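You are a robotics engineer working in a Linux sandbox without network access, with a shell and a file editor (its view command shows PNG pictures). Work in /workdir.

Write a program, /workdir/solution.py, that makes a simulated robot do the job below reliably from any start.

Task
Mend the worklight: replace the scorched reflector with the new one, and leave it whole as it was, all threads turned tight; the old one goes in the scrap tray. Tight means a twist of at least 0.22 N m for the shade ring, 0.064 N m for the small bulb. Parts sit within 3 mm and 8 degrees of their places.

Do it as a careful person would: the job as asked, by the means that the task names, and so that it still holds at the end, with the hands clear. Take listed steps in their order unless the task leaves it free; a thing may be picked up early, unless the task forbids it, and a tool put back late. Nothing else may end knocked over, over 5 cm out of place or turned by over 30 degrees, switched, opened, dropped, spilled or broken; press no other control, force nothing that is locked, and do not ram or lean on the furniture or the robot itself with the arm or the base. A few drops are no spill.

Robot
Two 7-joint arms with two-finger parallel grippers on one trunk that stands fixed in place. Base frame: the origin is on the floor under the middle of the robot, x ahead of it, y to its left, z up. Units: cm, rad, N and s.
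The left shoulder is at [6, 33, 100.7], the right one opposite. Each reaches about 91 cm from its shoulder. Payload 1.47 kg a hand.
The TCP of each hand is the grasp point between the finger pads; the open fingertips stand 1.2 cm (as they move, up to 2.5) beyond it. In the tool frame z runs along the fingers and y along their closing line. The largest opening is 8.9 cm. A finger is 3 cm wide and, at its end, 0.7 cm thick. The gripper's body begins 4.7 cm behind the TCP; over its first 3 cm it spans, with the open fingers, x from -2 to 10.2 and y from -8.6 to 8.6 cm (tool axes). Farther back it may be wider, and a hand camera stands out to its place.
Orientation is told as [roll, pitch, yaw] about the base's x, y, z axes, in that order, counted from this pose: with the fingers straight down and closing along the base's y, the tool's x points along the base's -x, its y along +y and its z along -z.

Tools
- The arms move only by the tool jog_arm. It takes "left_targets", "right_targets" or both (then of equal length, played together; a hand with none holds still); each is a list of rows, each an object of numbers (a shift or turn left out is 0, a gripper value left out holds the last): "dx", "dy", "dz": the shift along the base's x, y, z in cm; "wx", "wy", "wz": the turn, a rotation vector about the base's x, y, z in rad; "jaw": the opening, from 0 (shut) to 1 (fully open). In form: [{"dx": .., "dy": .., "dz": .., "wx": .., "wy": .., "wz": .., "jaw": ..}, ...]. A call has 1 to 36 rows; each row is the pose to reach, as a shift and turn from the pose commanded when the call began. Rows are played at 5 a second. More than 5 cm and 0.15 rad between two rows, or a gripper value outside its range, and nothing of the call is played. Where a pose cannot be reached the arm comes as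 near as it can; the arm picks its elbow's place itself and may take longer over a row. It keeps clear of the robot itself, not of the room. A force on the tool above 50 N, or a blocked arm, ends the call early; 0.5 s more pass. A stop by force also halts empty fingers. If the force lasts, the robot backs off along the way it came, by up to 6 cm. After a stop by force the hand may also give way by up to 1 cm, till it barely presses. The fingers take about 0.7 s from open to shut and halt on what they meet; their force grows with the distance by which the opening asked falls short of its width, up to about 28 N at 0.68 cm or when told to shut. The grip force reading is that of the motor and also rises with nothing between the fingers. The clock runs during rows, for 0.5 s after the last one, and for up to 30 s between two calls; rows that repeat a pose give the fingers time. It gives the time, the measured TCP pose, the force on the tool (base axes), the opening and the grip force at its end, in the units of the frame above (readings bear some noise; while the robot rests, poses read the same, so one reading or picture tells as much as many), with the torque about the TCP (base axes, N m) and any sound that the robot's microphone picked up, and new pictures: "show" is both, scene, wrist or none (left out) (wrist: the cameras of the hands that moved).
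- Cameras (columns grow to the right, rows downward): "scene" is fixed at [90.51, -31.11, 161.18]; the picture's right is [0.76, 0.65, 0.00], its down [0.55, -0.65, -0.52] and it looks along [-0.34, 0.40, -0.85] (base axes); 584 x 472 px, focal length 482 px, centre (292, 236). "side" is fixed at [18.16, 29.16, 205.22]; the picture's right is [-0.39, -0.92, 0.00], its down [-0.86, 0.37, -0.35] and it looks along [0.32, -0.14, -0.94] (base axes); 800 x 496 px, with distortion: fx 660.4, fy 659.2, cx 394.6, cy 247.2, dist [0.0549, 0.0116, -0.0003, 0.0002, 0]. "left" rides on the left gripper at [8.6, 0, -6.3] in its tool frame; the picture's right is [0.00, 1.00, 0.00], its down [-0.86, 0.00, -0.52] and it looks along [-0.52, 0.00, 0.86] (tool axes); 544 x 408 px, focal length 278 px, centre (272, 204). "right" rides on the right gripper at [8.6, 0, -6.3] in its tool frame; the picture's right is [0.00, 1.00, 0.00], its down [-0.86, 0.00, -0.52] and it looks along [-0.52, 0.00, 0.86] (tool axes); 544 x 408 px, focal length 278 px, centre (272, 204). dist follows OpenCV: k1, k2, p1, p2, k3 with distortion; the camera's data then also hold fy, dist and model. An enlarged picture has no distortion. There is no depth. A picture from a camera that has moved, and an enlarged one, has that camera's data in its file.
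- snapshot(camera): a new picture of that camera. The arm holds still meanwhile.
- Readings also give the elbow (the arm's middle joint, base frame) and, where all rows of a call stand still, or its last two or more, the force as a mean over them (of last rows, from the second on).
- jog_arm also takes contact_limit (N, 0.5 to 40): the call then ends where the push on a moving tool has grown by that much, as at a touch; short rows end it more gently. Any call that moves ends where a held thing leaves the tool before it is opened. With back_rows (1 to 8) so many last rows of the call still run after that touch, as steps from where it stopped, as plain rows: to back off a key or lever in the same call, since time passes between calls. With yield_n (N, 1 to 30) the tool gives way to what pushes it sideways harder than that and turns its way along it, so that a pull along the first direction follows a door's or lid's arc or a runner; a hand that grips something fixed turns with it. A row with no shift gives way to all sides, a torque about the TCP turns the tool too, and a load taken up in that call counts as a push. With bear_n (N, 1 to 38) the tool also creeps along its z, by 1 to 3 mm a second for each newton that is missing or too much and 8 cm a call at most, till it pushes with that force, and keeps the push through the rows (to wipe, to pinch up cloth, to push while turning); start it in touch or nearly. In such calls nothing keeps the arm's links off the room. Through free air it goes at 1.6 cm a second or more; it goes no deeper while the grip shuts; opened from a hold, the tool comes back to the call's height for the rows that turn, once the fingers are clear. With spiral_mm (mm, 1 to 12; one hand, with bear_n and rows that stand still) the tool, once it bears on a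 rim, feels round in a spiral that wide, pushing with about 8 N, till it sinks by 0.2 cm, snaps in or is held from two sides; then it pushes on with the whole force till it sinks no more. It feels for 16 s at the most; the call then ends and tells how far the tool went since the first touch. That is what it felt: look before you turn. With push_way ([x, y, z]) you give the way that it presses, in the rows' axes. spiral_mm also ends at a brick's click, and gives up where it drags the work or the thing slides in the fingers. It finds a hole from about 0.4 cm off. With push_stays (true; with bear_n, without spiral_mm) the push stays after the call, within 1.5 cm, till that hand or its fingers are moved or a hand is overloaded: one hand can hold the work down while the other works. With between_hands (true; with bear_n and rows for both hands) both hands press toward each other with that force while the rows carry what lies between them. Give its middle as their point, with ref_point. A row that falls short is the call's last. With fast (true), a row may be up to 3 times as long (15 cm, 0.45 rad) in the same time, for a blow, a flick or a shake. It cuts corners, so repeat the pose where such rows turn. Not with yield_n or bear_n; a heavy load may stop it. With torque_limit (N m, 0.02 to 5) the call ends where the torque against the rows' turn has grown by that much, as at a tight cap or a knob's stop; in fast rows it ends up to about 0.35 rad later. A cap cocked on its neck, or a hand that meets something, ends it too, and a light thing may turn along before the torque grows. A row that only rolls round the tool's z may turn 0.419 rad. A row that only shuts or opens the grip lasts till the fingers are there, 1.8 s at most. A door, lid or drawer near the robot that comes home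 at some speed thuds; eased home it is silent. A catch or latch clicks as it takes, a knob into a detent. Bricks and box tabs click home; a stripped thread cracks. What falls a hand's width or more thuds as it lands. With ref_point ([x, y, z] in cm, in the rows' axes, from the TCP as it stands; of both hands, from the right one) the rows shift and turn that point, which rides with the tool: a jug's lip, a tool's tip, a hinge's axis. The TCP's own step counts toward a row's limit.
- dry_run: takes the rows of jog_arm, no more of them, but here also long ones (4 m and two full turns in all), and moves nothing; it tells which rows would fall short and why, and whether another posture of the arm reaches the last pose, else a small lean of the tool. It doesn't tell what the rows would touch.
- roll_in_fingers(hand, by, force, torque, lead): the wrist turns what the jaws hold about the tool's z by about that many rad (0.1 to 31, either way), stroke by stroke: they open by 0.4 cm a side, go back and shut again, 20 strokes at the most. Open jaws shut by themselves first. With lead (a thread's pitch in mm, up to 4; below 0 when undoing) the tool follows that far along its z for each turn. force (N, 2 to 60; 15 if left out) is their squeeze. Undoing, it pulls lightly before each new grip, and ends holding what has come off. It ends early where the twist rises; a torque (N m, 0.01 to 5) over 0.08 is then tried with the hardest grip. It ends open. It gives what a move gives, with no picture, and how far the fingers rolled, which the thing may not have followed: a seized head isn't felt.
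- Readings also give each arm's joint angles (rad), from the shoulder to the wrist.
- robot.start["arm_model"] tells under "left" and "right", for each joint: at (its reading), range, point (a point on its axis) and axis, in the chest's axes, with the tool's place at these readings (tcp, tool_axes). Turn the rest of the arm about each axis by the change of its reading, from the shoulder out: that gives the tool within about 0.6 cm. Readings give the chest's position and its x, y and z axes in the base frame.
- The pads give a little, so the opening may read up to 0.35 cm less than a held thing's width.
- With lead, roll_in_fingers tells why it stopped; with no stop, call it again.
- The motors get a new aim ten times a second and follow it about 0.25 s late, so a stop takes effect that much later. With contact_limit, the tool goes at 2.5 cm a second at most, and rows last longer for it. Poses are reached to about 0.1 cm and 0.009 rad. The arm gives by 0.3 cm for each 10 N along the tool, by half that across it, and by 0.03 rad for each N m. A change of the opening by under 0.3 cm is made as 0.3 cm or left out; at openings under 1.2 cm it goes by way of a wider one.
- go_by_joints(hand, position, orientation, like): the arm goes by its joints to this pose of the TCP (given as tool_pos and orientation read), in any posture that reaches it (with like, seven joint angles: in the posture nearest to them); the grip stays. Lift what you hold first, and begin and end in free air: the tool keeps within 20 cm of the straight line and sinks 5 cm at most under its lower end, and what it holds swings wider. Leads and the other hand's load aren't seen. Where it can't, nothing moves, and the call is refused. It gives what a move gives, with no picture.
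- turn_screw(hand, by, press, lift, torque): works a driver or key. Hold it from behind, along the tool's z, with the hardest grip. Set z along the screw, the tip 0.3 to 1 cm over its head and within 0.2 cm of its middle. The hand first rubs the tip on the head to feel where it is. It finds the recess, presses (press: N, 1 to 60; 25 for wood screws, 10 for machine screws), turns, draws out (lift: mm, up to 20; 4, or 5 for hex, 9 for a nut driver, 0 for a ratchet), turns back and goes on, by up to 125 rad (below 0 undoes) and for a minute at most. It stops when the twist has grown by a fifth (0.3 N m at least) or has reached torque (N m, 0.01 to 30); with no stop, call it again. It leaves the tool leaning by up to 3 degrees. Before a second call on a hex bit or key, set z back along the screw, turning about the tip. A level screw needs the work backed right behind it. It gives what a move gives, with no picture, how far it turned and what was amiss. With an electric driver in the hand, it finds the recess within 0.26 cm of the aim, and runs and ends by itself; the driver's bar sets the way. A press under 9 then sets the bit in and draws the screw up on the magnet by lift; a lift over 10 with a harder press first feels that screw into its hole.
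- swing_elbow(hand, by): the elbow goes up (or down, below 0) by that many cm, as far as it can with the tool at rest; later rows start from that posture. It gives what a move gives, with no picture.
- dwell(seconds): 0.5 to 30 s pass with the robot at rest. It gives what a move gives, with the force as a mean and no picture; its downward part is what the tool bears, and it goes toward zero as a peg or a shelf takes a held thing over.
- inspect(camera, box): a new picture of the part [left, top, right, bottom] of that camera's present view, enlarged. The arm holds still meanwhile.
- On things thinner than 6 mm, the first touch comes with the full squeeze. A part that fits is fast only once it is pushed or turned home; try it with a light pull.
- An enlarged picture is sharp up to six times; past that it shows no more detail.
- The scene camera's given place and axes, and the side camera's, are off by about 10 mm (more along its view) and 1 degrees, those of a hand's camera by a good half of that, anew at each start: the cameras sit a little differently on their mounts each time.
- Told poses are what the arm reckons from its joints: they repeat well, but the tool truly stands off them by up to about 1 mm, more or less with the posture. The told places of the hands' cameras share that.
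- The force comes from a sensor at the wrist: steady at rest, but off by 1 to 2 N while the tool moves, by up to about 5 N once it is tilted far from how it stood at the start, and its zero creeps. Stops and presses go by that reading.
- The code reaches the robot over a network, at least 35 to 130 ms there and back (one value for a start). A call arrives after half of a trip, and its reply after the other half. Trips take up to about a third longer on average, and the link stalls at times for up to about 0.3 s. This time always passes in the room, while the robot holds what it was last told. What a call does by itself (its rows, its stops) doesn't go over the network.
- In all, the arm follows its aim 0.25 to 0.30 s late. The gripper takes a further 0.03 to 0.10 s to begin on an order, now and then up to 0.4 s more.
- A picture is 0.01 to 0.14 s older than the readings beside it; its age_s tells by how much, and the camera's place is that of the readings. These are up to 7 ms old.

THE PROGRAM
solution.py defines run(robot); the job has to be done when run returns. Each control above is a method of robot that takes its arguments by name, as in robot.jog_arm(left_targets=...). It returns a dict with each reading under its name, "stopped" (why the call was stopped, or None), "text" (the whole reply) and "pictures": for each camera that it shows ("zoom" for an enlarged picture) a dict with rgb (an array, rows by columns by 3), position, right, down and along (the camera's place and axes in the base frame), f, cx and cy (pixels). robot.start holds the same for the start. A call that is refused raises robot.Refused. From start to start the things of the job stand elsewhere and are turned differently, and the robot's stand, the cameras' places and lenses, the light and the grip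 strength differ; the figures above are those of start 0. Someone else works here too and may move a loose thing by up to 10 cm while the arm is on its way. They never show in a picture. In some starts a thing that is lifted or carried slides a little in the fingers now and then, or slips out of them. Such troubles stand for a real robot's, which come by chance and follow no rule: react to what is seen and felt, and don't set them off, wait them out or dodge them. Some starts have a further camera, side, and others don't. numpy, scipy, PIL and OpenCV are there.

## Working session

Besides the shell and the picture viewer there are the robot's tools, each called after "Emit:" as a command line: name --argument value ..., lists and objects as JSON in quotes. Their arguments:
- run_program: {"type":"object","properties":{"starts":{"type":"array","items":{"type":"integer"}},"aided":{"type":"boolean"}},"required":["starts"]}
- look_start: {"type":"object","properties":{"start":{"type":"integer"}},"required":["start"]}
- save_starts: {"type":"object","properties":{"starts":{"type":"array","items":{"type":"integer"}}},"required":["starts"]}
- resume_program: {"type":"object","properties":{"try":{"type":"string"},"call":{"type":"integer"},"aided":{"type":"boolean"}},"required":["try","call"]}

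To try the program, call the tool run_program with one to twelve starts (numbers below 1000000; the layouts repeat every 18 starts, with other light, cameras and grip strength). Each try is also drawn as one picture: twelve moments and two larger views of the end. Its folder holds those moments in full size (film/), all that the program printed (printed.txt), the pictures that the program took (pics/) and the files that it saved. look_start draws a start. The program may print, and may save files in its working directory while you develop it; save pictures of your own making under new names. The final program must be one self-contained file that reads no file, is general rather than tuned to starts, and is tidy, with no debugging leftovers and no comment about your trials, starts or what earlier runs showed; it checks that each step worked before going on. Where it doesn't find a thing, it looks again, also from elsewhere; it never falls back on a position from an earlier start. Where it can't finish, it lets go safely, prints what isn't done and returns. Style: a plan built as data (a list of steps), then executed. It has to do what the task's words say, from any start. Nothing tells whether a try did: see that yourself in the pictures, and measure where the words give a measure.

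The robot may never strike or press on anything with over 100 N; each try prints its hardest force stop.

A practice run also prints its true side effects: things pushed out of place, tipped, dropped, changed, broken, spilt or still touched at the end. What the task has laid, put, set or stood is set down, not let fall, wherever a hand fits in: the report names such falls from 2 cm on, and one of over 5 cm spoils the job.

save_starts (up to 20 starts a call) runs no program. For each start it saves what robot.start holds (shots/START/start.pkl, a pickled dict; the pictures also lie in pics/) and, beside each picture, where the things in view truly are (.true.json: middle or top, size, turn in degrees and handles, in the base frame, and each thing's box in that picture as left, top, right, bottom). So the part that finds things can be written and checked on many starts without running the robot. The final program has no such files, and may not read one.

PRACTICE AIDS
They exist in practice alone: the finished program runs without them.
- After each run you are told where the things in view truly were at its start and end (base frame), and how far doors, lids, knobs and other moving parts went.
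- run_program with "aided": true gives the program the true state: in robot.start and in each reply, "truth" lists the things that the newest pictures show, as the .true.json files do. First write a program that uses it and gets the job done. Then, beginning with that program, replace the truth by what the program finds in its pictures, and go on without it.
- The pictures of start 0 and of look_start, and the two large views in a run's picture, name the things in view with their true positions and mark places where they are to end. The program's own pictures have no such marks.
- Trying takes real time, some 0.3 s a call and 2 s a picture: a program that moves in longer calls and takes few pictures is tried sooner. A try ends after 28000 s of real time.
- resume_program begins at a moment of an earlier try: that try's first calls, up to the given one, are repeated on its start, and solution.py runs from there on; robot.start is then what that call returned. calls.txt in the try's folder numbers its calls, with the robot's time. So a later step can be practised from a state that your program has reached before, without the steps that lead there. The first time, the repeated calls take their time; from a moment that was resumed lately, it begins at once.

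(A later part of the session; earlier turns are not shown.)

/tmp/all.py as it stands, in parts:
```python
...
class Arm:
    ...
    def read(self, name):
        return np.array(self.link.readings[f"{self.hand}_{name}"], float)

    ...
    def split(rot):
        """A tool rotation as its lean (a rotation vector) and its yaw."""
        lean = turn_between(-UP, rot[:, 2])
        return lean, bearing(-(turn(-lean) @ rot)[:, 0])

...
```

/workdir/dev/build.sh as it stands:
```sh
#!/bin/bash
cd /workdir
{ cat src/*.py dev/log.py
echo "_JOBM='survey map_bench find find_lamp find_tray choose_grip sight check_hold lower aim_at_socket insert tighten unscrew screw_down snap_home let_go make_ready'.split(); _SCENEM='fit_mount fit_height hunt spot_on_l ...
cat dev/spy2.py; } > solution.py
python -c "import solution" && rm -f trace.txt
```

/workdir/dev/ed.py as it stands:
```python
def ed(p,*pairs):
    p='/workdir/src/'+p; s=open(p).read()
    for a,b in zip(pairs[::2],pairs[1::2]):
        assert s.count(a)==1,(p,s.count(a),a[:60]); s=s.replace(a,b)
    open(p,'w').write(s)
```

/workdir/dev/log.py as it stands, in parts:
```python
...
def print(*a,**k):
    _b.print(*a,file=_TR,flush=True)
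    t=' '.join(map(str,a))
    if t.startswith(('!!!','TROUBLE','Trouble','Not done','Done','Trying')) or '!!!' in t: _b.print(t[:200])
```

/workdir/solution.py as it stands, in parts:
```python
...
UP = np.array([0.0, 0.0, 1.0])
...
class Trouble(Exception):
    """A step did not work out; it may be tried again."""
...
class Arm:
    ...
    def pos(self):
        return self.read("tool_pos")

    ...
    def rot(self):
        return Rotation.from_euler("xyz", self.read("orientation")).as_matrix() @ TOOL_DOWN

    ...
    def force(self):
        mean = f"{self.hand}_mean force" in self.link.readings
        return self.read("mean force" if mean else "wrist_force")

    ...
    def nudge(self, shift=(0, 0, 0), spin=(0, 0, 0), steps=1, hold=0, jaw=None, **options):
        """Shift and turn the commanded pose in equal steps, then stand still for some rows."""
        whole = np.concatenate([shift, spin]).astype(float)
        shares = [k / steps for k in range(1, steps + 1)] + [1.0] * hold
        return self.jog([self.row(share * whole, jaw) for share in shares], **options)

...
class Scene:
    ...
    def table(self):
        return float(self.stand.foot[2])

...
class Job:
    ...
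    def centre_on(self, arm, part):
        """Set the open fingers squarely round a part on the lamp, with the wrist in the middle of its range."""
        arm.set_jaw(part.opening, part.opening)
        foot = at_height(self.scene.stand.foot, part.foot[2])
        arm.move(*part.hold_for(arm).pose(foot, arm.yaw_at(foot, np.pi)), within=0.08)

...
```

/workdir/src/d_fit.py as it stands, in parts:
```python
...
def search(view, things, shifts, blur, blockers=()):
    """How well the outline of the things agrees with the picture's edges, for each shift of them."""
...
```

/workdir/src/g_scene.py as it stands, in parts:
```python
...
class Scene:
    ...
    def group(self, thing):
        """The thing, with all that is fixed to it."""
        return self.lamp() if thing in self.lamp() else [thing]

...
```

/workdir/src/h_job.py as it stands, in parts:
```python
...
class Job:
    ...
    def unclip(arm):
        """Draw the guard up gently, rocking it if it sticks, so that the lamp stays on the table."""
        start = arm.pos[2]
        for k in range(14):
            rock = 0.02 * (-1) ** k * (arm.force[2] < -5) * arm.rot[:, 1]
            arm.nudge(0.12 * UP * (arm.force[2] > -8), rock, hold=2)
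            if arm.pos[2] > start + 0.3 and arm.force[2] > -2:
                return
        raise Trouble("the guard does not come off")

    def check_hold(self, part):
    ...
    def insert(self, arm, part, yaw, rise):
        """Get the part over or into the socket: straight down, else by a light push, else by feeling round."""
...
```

View /workdir/runs/042_start209/film.png

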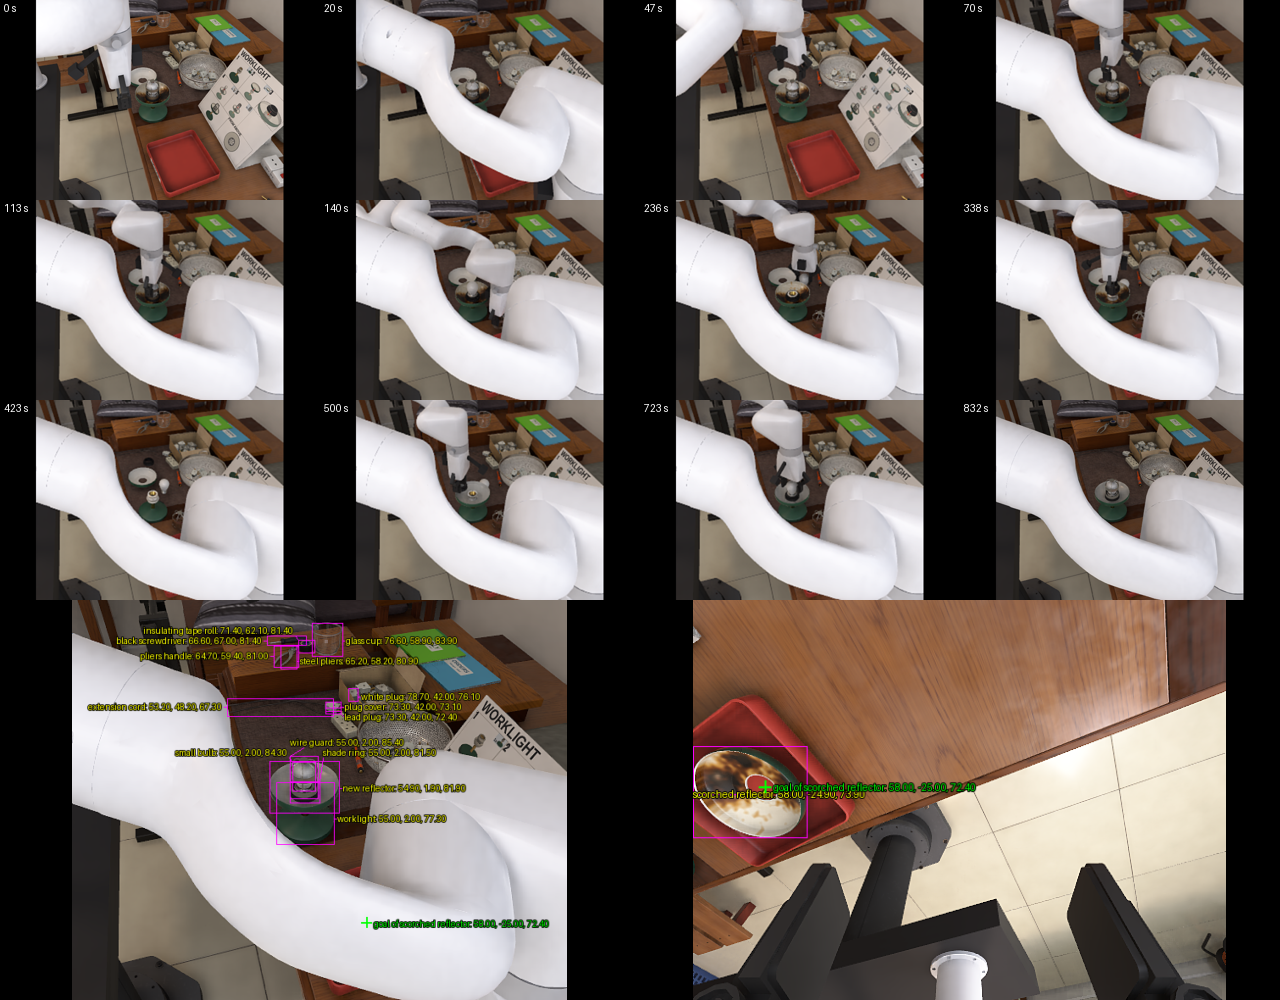

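```bash
cd /workdir && ls runs/042_start209 && sed -n '268,282p' runs/042_start209/calls.txt | cut -c1-220; cat dev/spy2.py | cut -c1-220
```

```text
calls.txt
film
film.png
pics
printed.txt
solution.py
268 737.5 s jog_arm
269 738.9 s jog_arm
270 740.4 s jog_arm
271 741.8 s jog_arm
272 743.2 s jog_arm
273 744.6 s jog_arm
274 746.1 s jog_arm
275 747.5 s jog_arm
276 749.0 s jog_arm
277 750.4 s jog_arm
278 751.8 s jog_arm
279 753.2 s jog_arm
280 754.7 s jog_arm
281 756.1 s jog_arm
282 757.6 s jog_arm

# ---- development: trace methods and compare with the truth
HH={'worklight':10.6,'scorched reflector':3,'new reflector':3,'shade ring':1.9,'small bulb':7.35,'wire guard':7.25}
_S={}
def angle_between(a,b): return float(np.arctan2(np.linalg.norm(np.cross(a,b)),a@b))
def _cmp(t):
    spy=_S['spy']; d=spy.T.get(t.name)
    if not d or t.name not in HH: return ''
    e=t.at(HH[t.name]/2)-np.array(d['centre']); ti=np.degrees(angle_between(t.axis,UP))
    return f"{t.name[:9]}@{t.foot} {getattr(t,'place','')} err{e} tilt {ti:.0f}/{d['tilt']}"+(' ???' if np.linalg.norm(e)>.4 else '')
def _wrap(cls,name):
    raw=cls.__dict__[name]; static=isinstance(raw,staticmethod); f=raw.__func__ if static else raw
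    def g(*a,**k):
        spy=_S['spy']; ts=[x for x in a if isinstance(x,Thing)]; old=spy.tag; spy.tag=name+':'+(ts[0].name if ts else '')
        t0=_tm.process_time()
        try: r=f(*a,**k)
        finally: spy.tag=old
        if name in('fit_mount','aim_at_socket','find_lamp','survey'): ts=[_S['job'].scene.stand]
        x=''
        if name=='check_hold': x=f'hold {ts[0].hold.foot} {ts[0].hold.axis[:2]*100}'
        if name=='fit_mount': x=f'{a[1].hand} {a[1].mount[:3]} {a[1].mount[3:]*100}'
        if name in('find_tray','map_bench'): d=spy.T.get('scrap tray'); tr=_S['job'].scene.tray; x=f"{tr.foot} {np.degrees(tr.yaw):.0f} true {d and (d['centre'],d['yaw'])}"
        if name=='choose_grip' and r: x=f'{r[0].arm.hand} {r[0].foot} {r[0].axis}'
        print(name.upper(),_cmp(ts[0]) if ts else '',round(float(r),2) if isinstance(r,(float,bool,np.floating,np.bool_)) else '',x,f'cpu{_tm.process_time()-t0:.0f}' if _tm.process_time()-t0>3 else '')
        return r
    g.__name__=name; setattr(cls,name,staticmethod(g) if static else g)
for _n in _JOBM: _wrap(Job,_n)
for _n in _SCENEM: _wrap(Scene,_n)
PLAN=[(w,getattr(Job,a.__name__),b) for w,a,b in PLAN]
_init=Job.__init__
def _i(self,robot): _init(self,robot); _S['job']=self
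Job.__init__=_i
_rec=Job.recover
def _r(self):
    spy=_S['spy']; spy.tag='recover'
    if spy.start.get('truth'):
        spy.snapshot(camera='scene')
        print('TRUTH',' | '.join(f"{n[:9]} {spy.T[n]['centre']} t{spy.T[n]['tilt']} y{spy.T[n]['yaw']}" for n in HH if n in spy.T))
    _rec(self)
Job.recover=_r
_run=run
def run(robot):
    spy=_S['spy']=Spy(robot)
    try: _run(spy)
    finally: spy.save(); _pk.dump({a.hand:a.mount for a in _S['job'].arms},open('mounts.pkl','wb'))
```

```bash
cd /workdir && dev/build.sh && cat >> solution.py <<'E'

# ---- development: measure the twist that undoes a thread
_un=Job.unscrew
def _probe(self,arm,part):
    arm.nudge(hold=3); z=arm.twist; T=[]
    arm.nudge(hold=4,bear_n=part.thread.push)
    for _ in range(26):
        arm.nudge(spin=0.012*UP,steps=2,hold=2,bear_n=part.thread.push); T.append(arm.twist-z)
    arm.nudge(hold=5,bear_n=1)
    print('!!! UNDO',part.name[6:],' '.join(f'{-100*t:.0f}' for t in T))
    self.centre_on(arm,part)
    _un(self,arm,part)
Job.unscrew=_probe
PLAN=PLAN+PLAN[3:6]
E
python -c "import solution" && rm -f trace.txt
```

```text
(no output)
```

Emit:
run_program --starts '[209,206,211]' --aided true

```text
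start 209: the program ran to its end; ended at 1362 s after 613 calls; force stops 0; side effects: none; picture: runs/043_start209/film.png
truly, at the start (base frame, cm): worklight middle [55.0, 1.6, 77.3], turned -55.0 degrees; new reflector middle [55.7, 23.3, 73.5], turned -97.0 degrees; shade ring middle [55.0, 1.6, 81.5], turned -55.0 degrees; small bulb middle [55.0, 1.6, 84.3], turned -55.0 degrees; wire guard middle [55.0, 1.6, 85.4], turned -55.0 degrees; scorched reflector middle [55.0, 1.6, 81.9], turned -55.0 degrees; scrap tray top [58.0, -25.0, 72.4], turned -85.0 degrees; scrap tray middle [58.0, -25.0, 73.7], turned -85.0 degrees; orange tester screwdriver middle [73.0, 20.1, 72.6], turned -12.0 degrees; white plug middle [77.2, 17.9, 74.0], turned 161.0 degrees; white plug middle [77.8, 14.1, 73.3], turned -151.0 degrees; three-way socket block middle [73.7, 32.3, 73.0], turned -171.0 degrees
truly, at the end (base frame, cm): worklight middle [55.0, 1.6, 77.3], turned -66.0 degrees; new reflector middle [55.0, 1.7, 81.9], turned -133.0 degrees; shade ring middle [53.0, 15.9, 72.9], turned -121.0 degrees; small bulb middle [57.1, 31.1, 75.7], turned 178.0 degrees; wire guard middle [60.1, 16.9, 75.6], turned -61.0 degrees; scorched reflector middle [58.0, -24.9, 73.9], turned 10.0 degrees; scrap tray top [58.0, -25.0, 72.4], turned -85.0 degrees; orange tester screwdriver middle [73.0, 20.1, 72.6], turned -12.0 degrees; white plug middle [77.2, 17.9, 74.0], turned 161.0 degrees; white plug middle [77.8, 14.1, 73.3], turned -151.0 degrees; three-way socket block middle [73.7, 32.3, 73.0], turned -171.0 degrees; white plug middle [81.5, 20.7, 73.4], turned 137.0 degrees; steel colander middle [82.5, 15.6, 76.3], turned -117.0 degrees; white plug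 middle [83.7, 17.2, 74.3], turned -72.0 degrees; white plug middle [84.0, 19.6, 74.0], turned -49.0 degrees; plug cover middle [73.3, 42.0, 73.1], turned 48.0 degrees
truly, parts that move: outlet switch turns from -12 (shut) to 12 (open) degrees: -12 at the start, -12 to -12 on the way, -12 at the end; pliers handle turns from 0 (shut) to 36 (open) degrees: 0 at the start, 0 to 0 on the way, 0 at the end; right box flap turns from 0 (shut) to 212 (open) degrees: 212 at the start, 212 to 212 on the way, 212 at the end
!!! UNDO bulb 12 12 11 11 12 12 12 11 12 10 11 12 10 11 9 10 10 10 8 9 8 7 7 7 7 7
!!! UNDO ring 4 1 4 4 3 3 1 3 3 3 4 3 4 -0 3 2 3 -0 4 3 4 4 3 1 2 4
Trouble: the guard does not come off.
Trouble: the guard does not come off.
Trouble: the guard does not come off.
!!! UNDO bulb 10 10 9 9 10 10 10 10 9 9 9 10 8 8 8 8 7 8 6 3 7 6 6 7 6 5
!!! UNDO ring 23 38 29 27 23 20 19 15 17 13 10 4 7 3 3 5 6 4 4 3 4 6 6 4 3 7
Done: the worklight is whole again, and the scorched reflector is in the tray.

start 206: the program ran to its end; ended at 1072 s after 544 calls; force stops 0; side effects: none; picture: runs/043_start206/film.png
truly, at the start (base frame, cm): worklight middle [57.2, 4.5, 77.3], turned -87.0 degrees; new reflector middle [55.2, 26.5, 73.5], turned -88.0 degrees; shade ring middle [57.2, 4.5, 81.5], turned -87.0 degrees; small bulb middle [57.2, 4.5, 84.3], turned -87.0 degrees; wire guard middle [57.2, 4.5, 85.4], turned -87.0 degrees; scorched reflector middle [57.2, 4.5, 81.9], turned -87.0 degrees; scrap tray top [59.9, -27.1, 72.4], turned -109.0 degrees; scrap tray middle [59.9, -27.1, 73.7], turned -109.0 degrees
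truly, at the end (base frame, cm): worklight middle [57.2, 4.7, 77.3], turned -85.0 degrees; new reflector middle [57.2, 4.8, 81.9], turned -112.0 degrees; shade ring middle [57.2, 4.7, 81.5], turned 107.0 degrees; small bulb middle [57.2, 4.7, 84.3], turned 112.0 degrees; wire guard middle [57.2, 4.7, 85.4], turned -83.0 degrees; scorched reflector middle [60.0, -27.3, 73.9], turned -107.0 degrees; scrap tray top [59.9, -27.1, 72.4], turned -109.0 degrees; pliers handle middle [64.7, 64.4, 81.0], turned to 0.0 degrees (shut 0.0, open 36.0); steel pliers middle [65.2, 63.2, 80.9], turned -90.0 degrees; insulating tape roll middle [71.4, 67.1, 81.4], turned -70.0 degrees; glass cup middle [76.6, 63.9, 83.9], turned -90.0 degrees; black screwdriver middle [66.6, 72.0, 81.4], turned 95.0 degrees; stripped cord end middle [72.0, 48.3, 72.7], turned 48.0 degrees; plug cover middle [73.3, 47.0, 73.1], turned 48.0 degrees; extension cord middle [53.2, 53.2, 67.3]; lead plug middle [73.3, 47.0, 72.4], turned 48.0 degrees
truly, parts that move: outlet switch turns from -12 (shut) to 12 (open) degrees: -12 at the start, -12 to -12 on the way, -12 at the end; lamp switch turns from -12 (shut) to 12 (open) degrees: -12 at the start, -12 to -12 on the way, -12 at the end; pliers handle turns from 0 (shut) to 36 (open) degrees: 0 at the start, 0 to 0 on the way, 0 at the end; left box flap turns from 0 (shut) to 204 (open) degrees: 204 at the start, 204 to 204 on the way, 204 at the end
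!!! UNDO bulb 12 12 12 11 11 12 11 13 12 12 12 12 11 10 11 11 11 10 10 9 9 8 8 6 7 6
!!! UNDO ring 1 5 5 1 1 6 5 5 5 5 4 4 4 3 4 3 1 -0 2 4 4 3 2 3 -0 2
Trouble: the guard does not come off.
Trouble: the guard does not come off.
Trouble: the guard does not come off.
Trouble: the guard does not come off.
Trouble: the guard does not come off.
Trouble: the guard does not come off.
Trouble: the guard does not come off.
Not done: take off the guard; unscrew the bulb; unscrew the shade ring.

start 211: the program ran to its end; ended at 1147 s after 582 calls; force stops 0; side effects: none; picture: runs/043_start211/film.png
truly, at the start (base frame, cm): worklight middle [67.2, -12.6, 77.3], turned -67.0 degrees; new reflector middle [61.1, 19.2, 73.5], turned 91.0 degrees; shade ring middle [67.2, -12.6, 81.5], turned -67.0 degrees; small bulb middle [67.2, -12.6, 84.3], turned -67.0 degrees; wire guard middle [67.2, -12.6, 85.4], turned -67.0 degrees; scorched reflector middle [67.2, -12.6, 81.9], turned -67.0 degrees; scrap tray top [63.1, -36.3, 72.4], turned -89.0 degrees; scrap tray middle [63.1, -36.3, 73.7], turned -89.0 degrees
truly, at the end (base frame, cm): worklight middle [66.9, -12.7, 77.3], turned -67.0 degrees; new reflector middle [66.9, -12.6, 81.9], turned 67.0 degrees; shade ring middle [66.9, -12.7, 81.5], turned 154.0 degrees; small bulb middle [66.9, -12.7, 84.3], turned 162.0 degrees; wire guard middle [66.9, -12.7, 85.4], turned -66.0 degrees; scorched reflector middle [63.1, -36.4, 73.9], turned -95.0 degrees; scrap tray top [63.1, -36.3, 72.4], turned -89.0 degrees; pliers handle middle [69.7, 59.4, 81.0], turned to 0.0 degrees (shut 0.0, open 36.0); steel pliers middle [70.2, 58.2, 80.9], turned -90.0 degrees; black screwdriver middle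 [71.6, 67.0, 81.4], turned 95.0 degrees; insulating tape roll middle [76.4, 62.1, 81.4], turned -70.0 degrees; glass cup middle [81.6, 58.9, 83.9], turned -90.0 degrees; extension cord middle [58.2, 48.2, 67.3]; scrap tray middle [63.1, -36.3, 73.7], turned -89.0 degrees; stripped cord end middle [77.0, 43.3, 72.7], turned 48.0 degrees; plug cover middle [78.3, 42.0, 73.1], turned 48.0 degrees
truly, parts that move: pliers handle turns from 0 (shut) to 36 (open) degrees: 0 at the start, 0 to 0 on the way, 0 at the end; outlet switch turns from -12 (shut) to 12 (open) degrees: -12 at the start, -12 to -12 on the way, -12 at the end; lamp switch turns from -12 (shut) to 12 (open) degrees: -12 at the start, -12 to -12 on the way, -12 at the end
!!! UNDO bulb 12 12 12 11 12 11 12 12 11 11 11 11 11 10 10 9 9 9 9 8 7 7 7 7 7 7
!!! UNDO ring 1 2 2 -0 1 3 3 3 -2 2 -0 -0 -3 -3 3 -2 4 1 -2 3 -2 3 3 -2 2 3
Trouble: the new reflector is no longer where it was.
Trouble: the guard does not come off.
Trouble: the guard does not come off.
Trouble: the guard does not come off.
Trouble: the guard does not come off.
Trouble: the guard does not come off.
Trouble: the guard does not come off.
Trouble: the guard does not come off.
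Not done: take off the guard; unscrew the bulb; unscrew the shade ring.
```

```bash
cd /workdir && f=runs/043_start206/trace.txt; awk '/^CHOOSE_GRIP wire/{n++} n==1' $f | head -22 | cut -c1-170; echo ....; awk '/^SNAP_HOME/{n++} n==1' $f | head -34 | cut -c1-170; grep -B8 "^SNAP_HOME" $f | cut -c1-220
```

```text
CHOOSE_GRIP wire guar@[57.16  4.51 81.76] lamp err[-0.04  0.01 -0.01] tilt 0/0  left [0.  0.  4.6] [ 0.  0. -1.] 
   #38 jog_ l t106 [57.11, 4.48, 93.29] [0.004, -0.004, 2.636] F [-0.4, -0.2, 0.4] T 0.0 w 6.99 j7 -0.22  
SIGHT wire guar@[57.17  4.57 81.76] lamp err[-0.03  0.07 -0.01] tilt 0/0   
   #40 jog_ l t107 [57.2, 4.65, 93.27] [-0.004, 0.003, 2.636] F [-0.1, 0.1, 0.1] T 0.01 w 6.99 j7 -0.218  
   #41 jog_ l t110 [57.16, 4.58, 86.33] [0.002, -0.002, 2.63] F [-0.4, 0.0, 0.1] T 0.01 w 6.99 j7 -0.257 {'contact_limit': 4} 
SIGHT wire guar@[57.07  4.55 81.76] lamp err[-0.13  0.05 -0.01] tilt 0/0   
   #43 jog_ l t111 [57.14, 4.47, 86.36] [0.002, 0.0, 2.63] F [-0.3, 0.1, 0.6] T 0.01 w 6.99 j7 -0.255  
   #44 jog_ l t112 [57.02, 4.5, 86.35] [0.002, 0.0, 2.639] F [-0.2, 0.3, 0.1] T 0.0 w 6.99 j7 -0.246  
   #45 jog_ l t114 [57.05, 4.55, 86.39] [0.0, 0.0, 2.64] F [-0.15, 0.46, 0.16] T -0.01 w 5.37 j7 -0.246  
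   #46 jog_ l t115 [57.05, 4.55, 86.39] [0.0, 0.0, 2.64] F [0.55, 0.0, -2.18] T -0.01 w 5.37 j7 -0.244  
   #47 jog_ l t117 [57.05, 4.57, 86.39] [0.0, 0.0, 2.64] F [0.76, -0.2, -5.06] T -0.01 w 5.37 j7 -0.244  
   #48 jog_ l t118 [57.07, 4.56, 86.75] [-0.002, 0.018, 2.641] F [-0.42, 0.1, -0.51] T 0.01 w 5.37 j7 -0.244  ['heard: pop']
   #49 jog_ l t121 [57.01, 4.48, 93.91] [-0.002, 0.018, 2.639] F [-0.3, 0.2, -0.5] T 0.01 w 5.37 j7 -0.204  
CHECK_HOLD wire guar@[57.06  4.44 89.33] hand err[-0.2   0.05  0.06] tilt 1/0  hold [-0.02  0.02  4.58] [0.14 0.23] 
   #52 jog_ l t125 [61.44, -8.53, 93.85] [0.003, 0.008, 1.899] F [-0.8, -0.3, -0.3] T 0.02 w 5.37 j7 -0.714  
   #53 jog_ l t132 [61.98, -9.0, 79.53] [-0.002, 0.0, 1.892] F [-0.4, 0.0, -0.1] T 0.01 w 5.37 j7 -0.764 {'contact_limit': 5} 
CHECK_HOLD wire guar@[62.01 -9.04 74.97] hand err[-0.09  0.13  0.09] tilt 0/1  hold [ 0.05 -0.    4.56] [ 0.73 -0.13] 
   #56 jog_ l t134 [62.06, -8.93, 79.54] [0.005, 0.007, 1.901] F [-0.4, 0.2, -0.4] T 0.01 w 5.37 j7 -0.763  
   #57 jog_ l t135 [62.06, -8.93, 79.55] [0.005, 0.007, 1.901] F [-0.5, 0.3, -0.5] T 0.01 w 5.37 j7 -0.763  
   #58 jog_ l t136 [61.87, -8.94, 79.49] [-0.007, 0.005, 1.903] F [-0.7, 0.7, -0.7] T 0.0 w 5.37 j7 -0.761  
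   #59 jog_ l t137 [61.9, -8.98, 79.53] [0.0, 0.012, 1.893] F [-0.2, 0.4, -0.9] T 0.02 w 5.37 j7 -0.773  
   #60 jog_ l t138 [61.98, -8.88, 77.17] [0.0, 0.005, 1.897] F [-0.5, 0.1, -0.3] T 0.0 w 5.37 j7 -0.77 {'contact_limit': 3} 
....
SNAP_HOME    
   #371 jog_ l t844 [57.19, 4.52, 98.18] [-0.005, -0.002, 2.63] F [0.1, 0.4, -0.5] T 0.03 w 0.0 j7 0.044  
   #372 jog_ l t848 [56.02, 54.95, 101.0] [0.003, 0.0, -2.728] F [0.2, 0.2, -0.6] T 0.01 w 0.0 j7 -0.045  
CHOOSE_GRIP wire guar@[57.21  4.54 81.76] lamp err[-0.09  0.04 -0.01] tilt 0/0  left [0.  0.  4.6] [ 0.  0. -1.] 
   #373 jog_ l t853 [57.18, 4.52, 93.3] [-0.007, 0.005, 2.636] F [0.7, 0.0, -0.4] T 0.01 w 6.99 j7 0.061  
SIGHT wire guar@[57.18  4.55 81.76] lamp err[-0.12  0.05 -0.01] tilt 0/0   
   #375 jog_ l t854 [57.17, 4.66, 93.31] [0.005, -0.002, 2.637] F [0.4, 0.3, -0.8] T 0.03 w 6.99 j7 0.051  
   #376 jog_ l t855 [57.23, 4.52, 93.3] [0.003, -0.002, 2.635] F [0.3, 0.3, -0.5] T 0.02 w 6.99 j7 0.052  
   #377 jog_ l t858 [57.08, 4.57, 86.36] [-0.005, -0.003, 2.629] F [0.7, 0.5, -0.4] T 0.03 w 6.99 j7 0.065 {'contact_limit': 4} 
SIGHT wire guar@[57.1   4.59 81.76] lamp err[-0.2   0.09 -0.01] tilt 0/0   
   #379 jog_ l t860 [57.14, 4.65, 86.4] [0.004, -0.002, 2.635] F [0.3, 0.1, -0.2] T 0.02 w 6.99 j7 0.063  
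   #380 jog_ l t862 [57.14, 4.58, 86.43] [0.005, 0.004, 2.636] F [-0.34, 0.37, 0.77] T 0.0 w 5.37 j7 0.063  
   #381 jog_ l t863 [57.14, 4.58, 86.43] [0.005, 0.004, 2.636] F [0.4, 0.1, 0.06] T 0.0 w 5.37 j7 0.063  
   #382 jog_ l t864 [57.14, 4.58, 86.43] [0.005, 0.004, 2.636] F [1.5, -0.54, -4.12] T 0.0 w 5.37 j7 0.063  
   #383 jog_ l t866 [57.14, 4.58, 86.43] [0.005, 0.004, 2.636] F [1.36, -0.55, -7.83] T 0.0 w 5.37 j7 0.063  
   #384 jog_ l t867 [57.15, 4.58, 86.43] [0.005, -0.014, 2.633] F [0.98, -0.38, -10.8] T -0.03 w 5.37 j7 0.061  
   #385 jog_ l t868 [57.14, 4.59, 86.44] [0.005, 0.0, 2.634] F [0.78, -0.3, -11.77] T 0.04 w 5.37 j7 0.061  
   #386 jog_ l t869 [57.14, 4.59, 86.45] [0.005, -0.021, 2.633] F [0.35, -0.05, -11.73] T -0.02 w 5.37 j7 0.059  
   #387 jog_ l t870 [57.11, 4.63, 86.45] [0.005, 0.002, 2.637] F [0.99, 0.13, -12.17] T 0.02 w 5.37 j7 0.065  
   #388 jog_ l t872 [57.13, 4.62, 86.46] [0.005, -0.017, 2.635] F [0.13, 0.33, -11.8] T -0.02 w 5.37 j7 0.061  
   #389 jog_ l t873 [57.13, 4.62, 86.47] [0.005, -0.003, 2.636] F [-1.54, 1.19, -11.45] T 0.01 w 5.37 j7 0.063  
   #390 jog_ l t874 [57.13, 4.62, 86.47] [0.006, -0.012, 2.635] F [-0.14, 0.21, -12.27] T 0.01 w 5.37 j7 0.063  
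   #391 jog_ l t875 [57.12, 4.63, 86.47] [0.003, -0.003, 2.636] F [-0.9, 0.79, -11.73] T 0.02 w 5.37 j7 0.063  
   #392 jog_ l t876 [57.13, 4.62, 86.47] [0.005, -0.012, 2.636] F [0.19, 0.32, -12.23] T 0.0 w 5.37 j7 0.061  
   #393 jog_ l t877 [57.12, 4.63, 86.47] [0.004, -0.003, 2.635] F [-0.73, 0.69, -11.69] T 0.02 w 5.37 j7 0.063  
   #394 jog_ l t879 [57.13, 4.62, 86.48] [0.005, -0.017, 2.634] F [0.06, 0.29, -11.99] T 0.01 w 5.37 j7 0.061  
Trouble: the guard does not come off.
TRUTH worklight [57.2, 4.5, 77.3] t0 y-88.0 | scorched  [60.0, -27.3, 73.9] t0 y-107.0 | new refle [57.3, 4.6, 81.9] t0 y-115.0 | shade rin [57.2, 4.5, 81.5] t0 y104.0 | 
   #396 jog_ l t881 [57.15, 4.61, 86.49] [0.005, -0.017, 2.634] F [-0.24, 0.83, -1.39] T 0.02 w 6.83 j7 0.059  
   #397 jog_ l t883 [57.15, 4.61, 93.05] [0.005, -0.017, 2.634] F [0.4, 0.3, -0.7] T 0.02 w 6.83 j7 0.051  
CHOOSE_GRIP wire guar@[57.1   4.59 81.76] lamp err[-0.1   0.09 -0.01] tilt 0/0  left [0.  0.  4.6] [ 0.  0. -1.] 
   #398 jog_ l t884 [57.11, 4.58, 93.28] [-0.005, -0.002, 2.634] F [0.7, 0.4, -0.5] T 0.02 w 6.83 j7 0.058  
SIGHT wire guar@[57.19  4.58 81.76] lamp err[-0.01  0.08 -0.01] tilt 0/0   
   #400 jog_ l t886 [57.25, 4.56, 93.3] [0.003, 0.0, 2.642] F [0.2, 0.3, -0.6] T 0.01 w 6.83 j7 0.059  
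   #364 jog_ l t833 [57.28, 4.54, 93.15] [0.011, -0.009, 2.637] F [0.3, 0.3, -1.0] T 0.02 w 6.97 j7 0.044  
SIGHT wire guar@[57.21  4.54 81.96] lamp err[-0.09  0.04  0.09] tilt 0/0   
LET_GO wire guar@[57.21  4.54 81.96] lamp err[-0.09  0.04  0.09] tilt 0/0   
   #366 jog_ l t834 [57.19, 4.54, 92.82] [-0.004, 0.0, 2.63] F [0.0, 0.6, -0.9] T 0.03 w 0.0 j7 0.051  
   #367 jog_ l t837 [57.26, 4.52, 91.5] [-0.005, -0.002, 2.63] F [0.0, 0.3, 0.1] T 0.03 w 0.0 j7 0.052 {'contact_limit': 2} ['stopped in row 13 (left hand): the force on the tool changed by as much as was asked; the comm
   #368 jog_ l t840 [57.31, 4.42, 91.32] [-0.007, 0.007, 2.63] F [-5.48, 4.07, 20.74] T 0.01 w 0.0 j7 0.054 {'bear_n': 24} ['heard: snap']
   #369 jog_ l t842 [57.2, 4.5, 91.37] [-0.005, -0.002, 2.631] F [-0.08, 0.64, 5.38] T 0.04 w 0.0 j7 0.052 {'bear_n': 1.5} 
   #370 jog_ l t843 [57.17, 4.54, 93.55] [-0.005, -0.005, 2.63] F [0.3, 0.3, -0.8] T 0.03 w 0.0 j7 0.049  
SNAP_HOME    
```

```bash
cd /workdir && python3 - <<'E'
import glob,re
import numpy as np
for f in sorted(glob.glob('/workdir/runs/03[3-9]*/trace.txt')+glob.glob('/workdir/runs/04*/trace.txt')):
    L=open(f).read().split('\n')
    try: i=next(i for i,l in enumerate(L) if l.startswith('CHOOSE_GRIP wire')); j=next(k for k in range(i,len(L)) if L[k].startswith('CHECK_HOLD'))
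    except StopIteration: continue
    F=[float(re.search(r'F \[[^,]*,[^,]*, ([^\]]*)\]',l).group(1)) for l in L[i:j] if ' F [' in l and re.search(r' w 5\.[1-5]',l)]
    print(f.split('/')[3],len(F),min(F) if F else None,end=' | ')
E
```

```text
033_start23 5 -0.44 | 033_start27 5 -1.76 | 033_start36 6 -1.71 | 033_start37 5 -2.33 | 033_start39 5 -1.31 | 033_start42 6 -0.5 | 033_start43 5 -0.6 | 033_start44 6 -5.13 | 033_start48 6 -0.6 | 033_start49 6 -6.53 | 033_start51 5 -4.39 | 033_start52 5 -5.06 | 035_start103 6 -6.17 | 035_start73 5 -0.53 | 035_start74 5 -4.65 | 035_start75 6 -7.46 | 035_start76 5 -1.97 | 035_start77 5 -3.98 | 035_start79 6 -0.11 | 035_start82 6 -4.6 | 035_start83 6 -1.0 | 035_start86 5 -4.67 | 035_start89 5 -2.24 | 035_start99 6 -2.99 | 038_start110 5 -1.57 | 038_start113 5 -4.47 | 038_start115 5 -4.33 | 038_start116 5 -4.73 | 038_start118 5 -1.36 | 038_start119 5 -5.31 | 038_start120 6 -5.39 | 038_start121 6 -5.7 | 038_start122 5 -5.02 | 038_start123 6 -0.7 | 038_start76 5 -1.96 | 038_start86 6 -4.53 | 039_start110 5 -4.69 | 039_start113 5 -4.36 | 039_start115 8 -4.55 | 039_start116 10 -4.83 | 039_start118 6 -5.01 | 039_start119 5 -4.92 | 039_start120 5 -5.07 | 039_start121 6 -0.14 | 039_start122 6 -3.3 | 039_start123 5 -5.9 | 039_start76 6 -1.76 | 040_start110 5 -4.66 | 040_start113 5 -4.5 | 040_start115 6 -1.64 | 040_start116 5 -4.86 | 040_start118 5 -2.13 | 040_start119 5 -5.06 | 040_start120 5 -5.4 | 040_start121 6 -0.21 | 040_start123 6 -0.6 | 040_start76 5 -1.99 | 041_start118 6 -0.86 | 041_start76 6 -0.67 | 043_start206 5 -5.06 | 043_start209 5 -4.67 | 043_start211 6 -4.79 | 
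```

```bash
cd /workdir && sed -n '/^# ---- development: measure/,$p' solution.py > dev/undo.py && python3 - <<'E'
import sys; sys.path.insert(0,'dev')
from ed import ed
ed('h_job.py','''        """Draw the guard up gently, rocking it if it sticks, so that the lamp stays on the table."""
        start = arm.pos[2]
        for k in range(14):
            rock = 0.02 * (-1) ** k * (arm.force[2] < -5) * arm.rot[:, 1]
            arm.nudge(0.12 * UP * (arm.force[2] > -8), rock, hold=2)
            if arm.pos[2] > start + 0.3 and arm.force[2] > -2:
                return
        raise Trouble("the guard does not come off")
''','''        """Draw the guard up with a slowly growing pull, rocking it if it sticks; the lamp is not to come along."""
        start = arm.pos[2]
        for k in range(20):
            rock = 0.02 * (-1) ** k * (arm.force[2] < -5) * arm.rot[:, 1]
            arm.nudge(0.12 * UP * (arm.force[2] > -8 - 0.7 * k), rock, hold=2)
            if arm.pos[2] > start + 0.3 and arm.force[2] > -2:
                return
            if arm.pos[2] > start + 0.3 and arm.force[2] < -8:
                break
        arm.nudge(hold=8, bear_n=1.5)
        raise Trouble("the guard does not come off")
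''')
E
dev/build.sh && cat dev/undo.py >> solution.py && python -c "import solution" && rm -f trace.txt
```

```text
(no output)
```

Emit:
run_program --starts '[206,211]' --aided true

```text
start 206: the program ran to its end; ended at 837 s after 419 calls; force stops 0; side effects: none; picture: runs/044_start206/film.png
truly, at the start (base frame, cm): worklight middle [57.2, 4.5, 77.3], turned -87.0 degrees; new reflector middle [55.2, 26.5, 73.5], turned -88.0 degrees; shade ring middle [57.2, 4.5, 81.5], turned -87.0 degrees; small bulb middle [57.2, 4.5, 84.3], turned -87.0 degrees; wire guard middle [57.2, 4.5, 85.4], turned -87.0 degrees; scorched reflector middle [57.2, 4.5, 81.9], turned -87.0 degrees; scrap tray top [59.9, -27.1, 72.4], turned -109.0 degrees; scrap tray middle [59.9, -27.1, 73.7], turned -109.0 degrees
truly, at the end (base frame, cm): worklight middle [55.4, 5.5, 77.3], turned -87.0 degrees; new reflector middle [55.5, 5.6, 81.9], turned -112.0 degrees; shade ring middle [55.4, 5.5, 81.5], turned 109.0 degrees; small bulb middle [61.2, 20.8, 75.7], turned -72.0 degrees; wire guard middle [62.1, -9.1, 75.6], turned -118.0 degrees; scorched reflector middle [60.0, -27.3, 73.9], turned -110.0 degrees; scrap tray top [59.9, -27.1, 72.4], turned -109.0 degrees; pliers handle middle [64.7, 64.4, 81.0], turned to 0.0 degrees (shut 0.0, open 36.0); steel pliers middle [65.2, 63.2, 80.9], turned -90.0 degrees; insulating tape roll middle [71.4, 67.1, 81.4], turned -70.0 degrees; glass cup middle [76.6, 63.9, 83.9], turned -90.0 degrees; black screwdriver middle [66.6, 72.0, 81.4], turned 95.0 degrees; stripped cord end middle [72.0, 48.3, 72.7], turned 48.0 degrees; plug cover middle [73.3, 47.0, 73.1], turned 48.0 degrees; extension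 cord middle [53.2, 53.2, 67.3]; lead plug middle [73.3, 47.0, 72.4], turned 48.0 degrees
truly, parts that move: outlet switch turns from -12 (shut) to 12 (open) degrees: -12 at the start, -12 to -12 on the way, -12 at the end; lamp switch turns from -12 (shut) to 12 (open) degrees: -12 at the start, -12 to -12 on the way, -12 at the end; pliers handle turns from 0 (shut) to 36 (open) degrees: 0 at the start, 0 to 0 on the way, 0 at the end; left box flap turns from 0 (shut) to 204 (open) degrees: 204 at the start, 204 to 204 on the way, 204 at the end; right box flap turns from 0 (shut) to 212 (open) degrees: 212 at the start, 212 to 212 on the way, 212 at the end
!!! UNDO bulb 12 14 14 13 13 12 12 13 13 13 13 11 11 12 11 11 9 10 9 9 9 8 8 8 10 10
!!! UNDO ring -2 2 -3 1 -0 2 -0 1 1 -1 3 1 1 -1 -0 2 2 1 -0 -1 -0 1 -0 -3 -2 -0
Trouble: the small bulb did not go onto the lamp.
Trouble: the small bulb did not go onto the lamp.
Trouble: the small bulb did not go onto the lamp.
Trouble: the small bulb did not go onto the lamp.
Trouble: the small bulb did not go onto the lamp.
Trouble: the small bulb did not go onto the lamp.
Trouble: the small bulb did not go onto the lamp.
Not done: screw the bulb tight; snap on the guard; take the hands clear; take off the guard; unscrew the bulb; unscrew the shade ring.

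start 211: the program ran to its end; ended at 1242 s after 536 calls; force stops 0; side effects: none; picture: runs/044_start211/film.png
truly, at the start (base frame, cm): worklight middle [67.2, -12.6, 77.3], turned -67.0 degrees; new reflector middle [61.1, 19.2, 73.5], turned 91.0 degrees; shade ring middle [67.2, -12.6, 81.5], turned -67.0 degrees; small bulb middle [67.2, -12.6, 84.3], turned -67.0 degrees; wire guard middle [67.2, -12.6, 85.4], turned -67.0 degrees; scorched reflector middle [67.2, -12.6, 81.9], turned -67.0 degrees; scrap tray top [63.1, -36.3, 72.4], turned -89.0 degrees; scrap tray middle [63.1, -36.3, 73.7], turned -89.0 degrees
truly, at the end (base frame, cm): worklight middle [67.2, -12.6, 77.3], turned -67.0 degrees; new reflector middle [67.1, -12.5, 81.9], turned 29.0 degrees; shade ring middle [62.1, -56.9, 72.9], turned -52.0 degrees; small bulb middle [73.1, -58.0, 75.7], turned 106.0 degrees; wire guard middle [65.0, 7.0, 75.6], turned -167.0 degrees; scorched reflector middle [63.0, -36.4, 73.9], turned -101.0 degrees; scrap tray top [63.1, -36.3, 72.4], turned -89.0 degrees; scrap tray middle [63.1, -36.3, 73.7], turned -89.0 degrees; pliers handle middle [69.7, 59.4, 81.0], turned to 0.0 degrees (shut 0.0, open 36.0); black lamp plug middle [83.5, -45.9, 72.7], turned -150.0 degrees; steel pliers middle [70.2, 58.2, 80.9], turned -90.0 degrees; lamp cord middle [88.3, -67.6, 72.3]; black screwdriver middle [71.6, 67.0, 81.4], turned 95.0 degrees; insulating tape roll middle [76.4, 62.1, 81.4], turned -70.0 degrees; glass cup middle [81.6, 58.9, 83.9], turned -90.0 degrees; lamp switch middle [95.6, -53.0, 75.5], turned to -12.0 degrees (shut -12.0, open 12.0)
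truly, parts that move: pliers handle turns from 0 (shut) to 36 (open) degrees: 0 at the start, 0 to 0 on the way, 0 at the end; outlet switch turns from -12 (shut) to 12 (open) degrees: -12 at the start, -12 to -12 on the way, -12 at the end; lamp switch turns from -12 (shut) to 12 (open) degrees: -12 at the start, -12 to -12 on the way, -12 at the end
!!! UNDO bulb 12 13 13 14 14 11 14 13 14 12 13 12 12 12 11 11 10 10 8 10 10 10 9 8 9 8
!!! UNDO ring 3 -4 2 1 3 4 3 3 5 1 4 2 5 2 3 1 5 4 3 5 4 3 5 5 2 3
!!! UNDO bulb 8 8 8 8 9 7 8 9 9 9 8 7 8 7 6 6 6 6 6 5 4 4 4 4 3 3
!!! UNDO ring 25 35 36 33 25 28 23 19 17 13 10 11 9 5 4 3 4 5 4 5 4 4 4 4 4 4
Done: the worklight is whole again, and the scorched reflector is in the tray.
```

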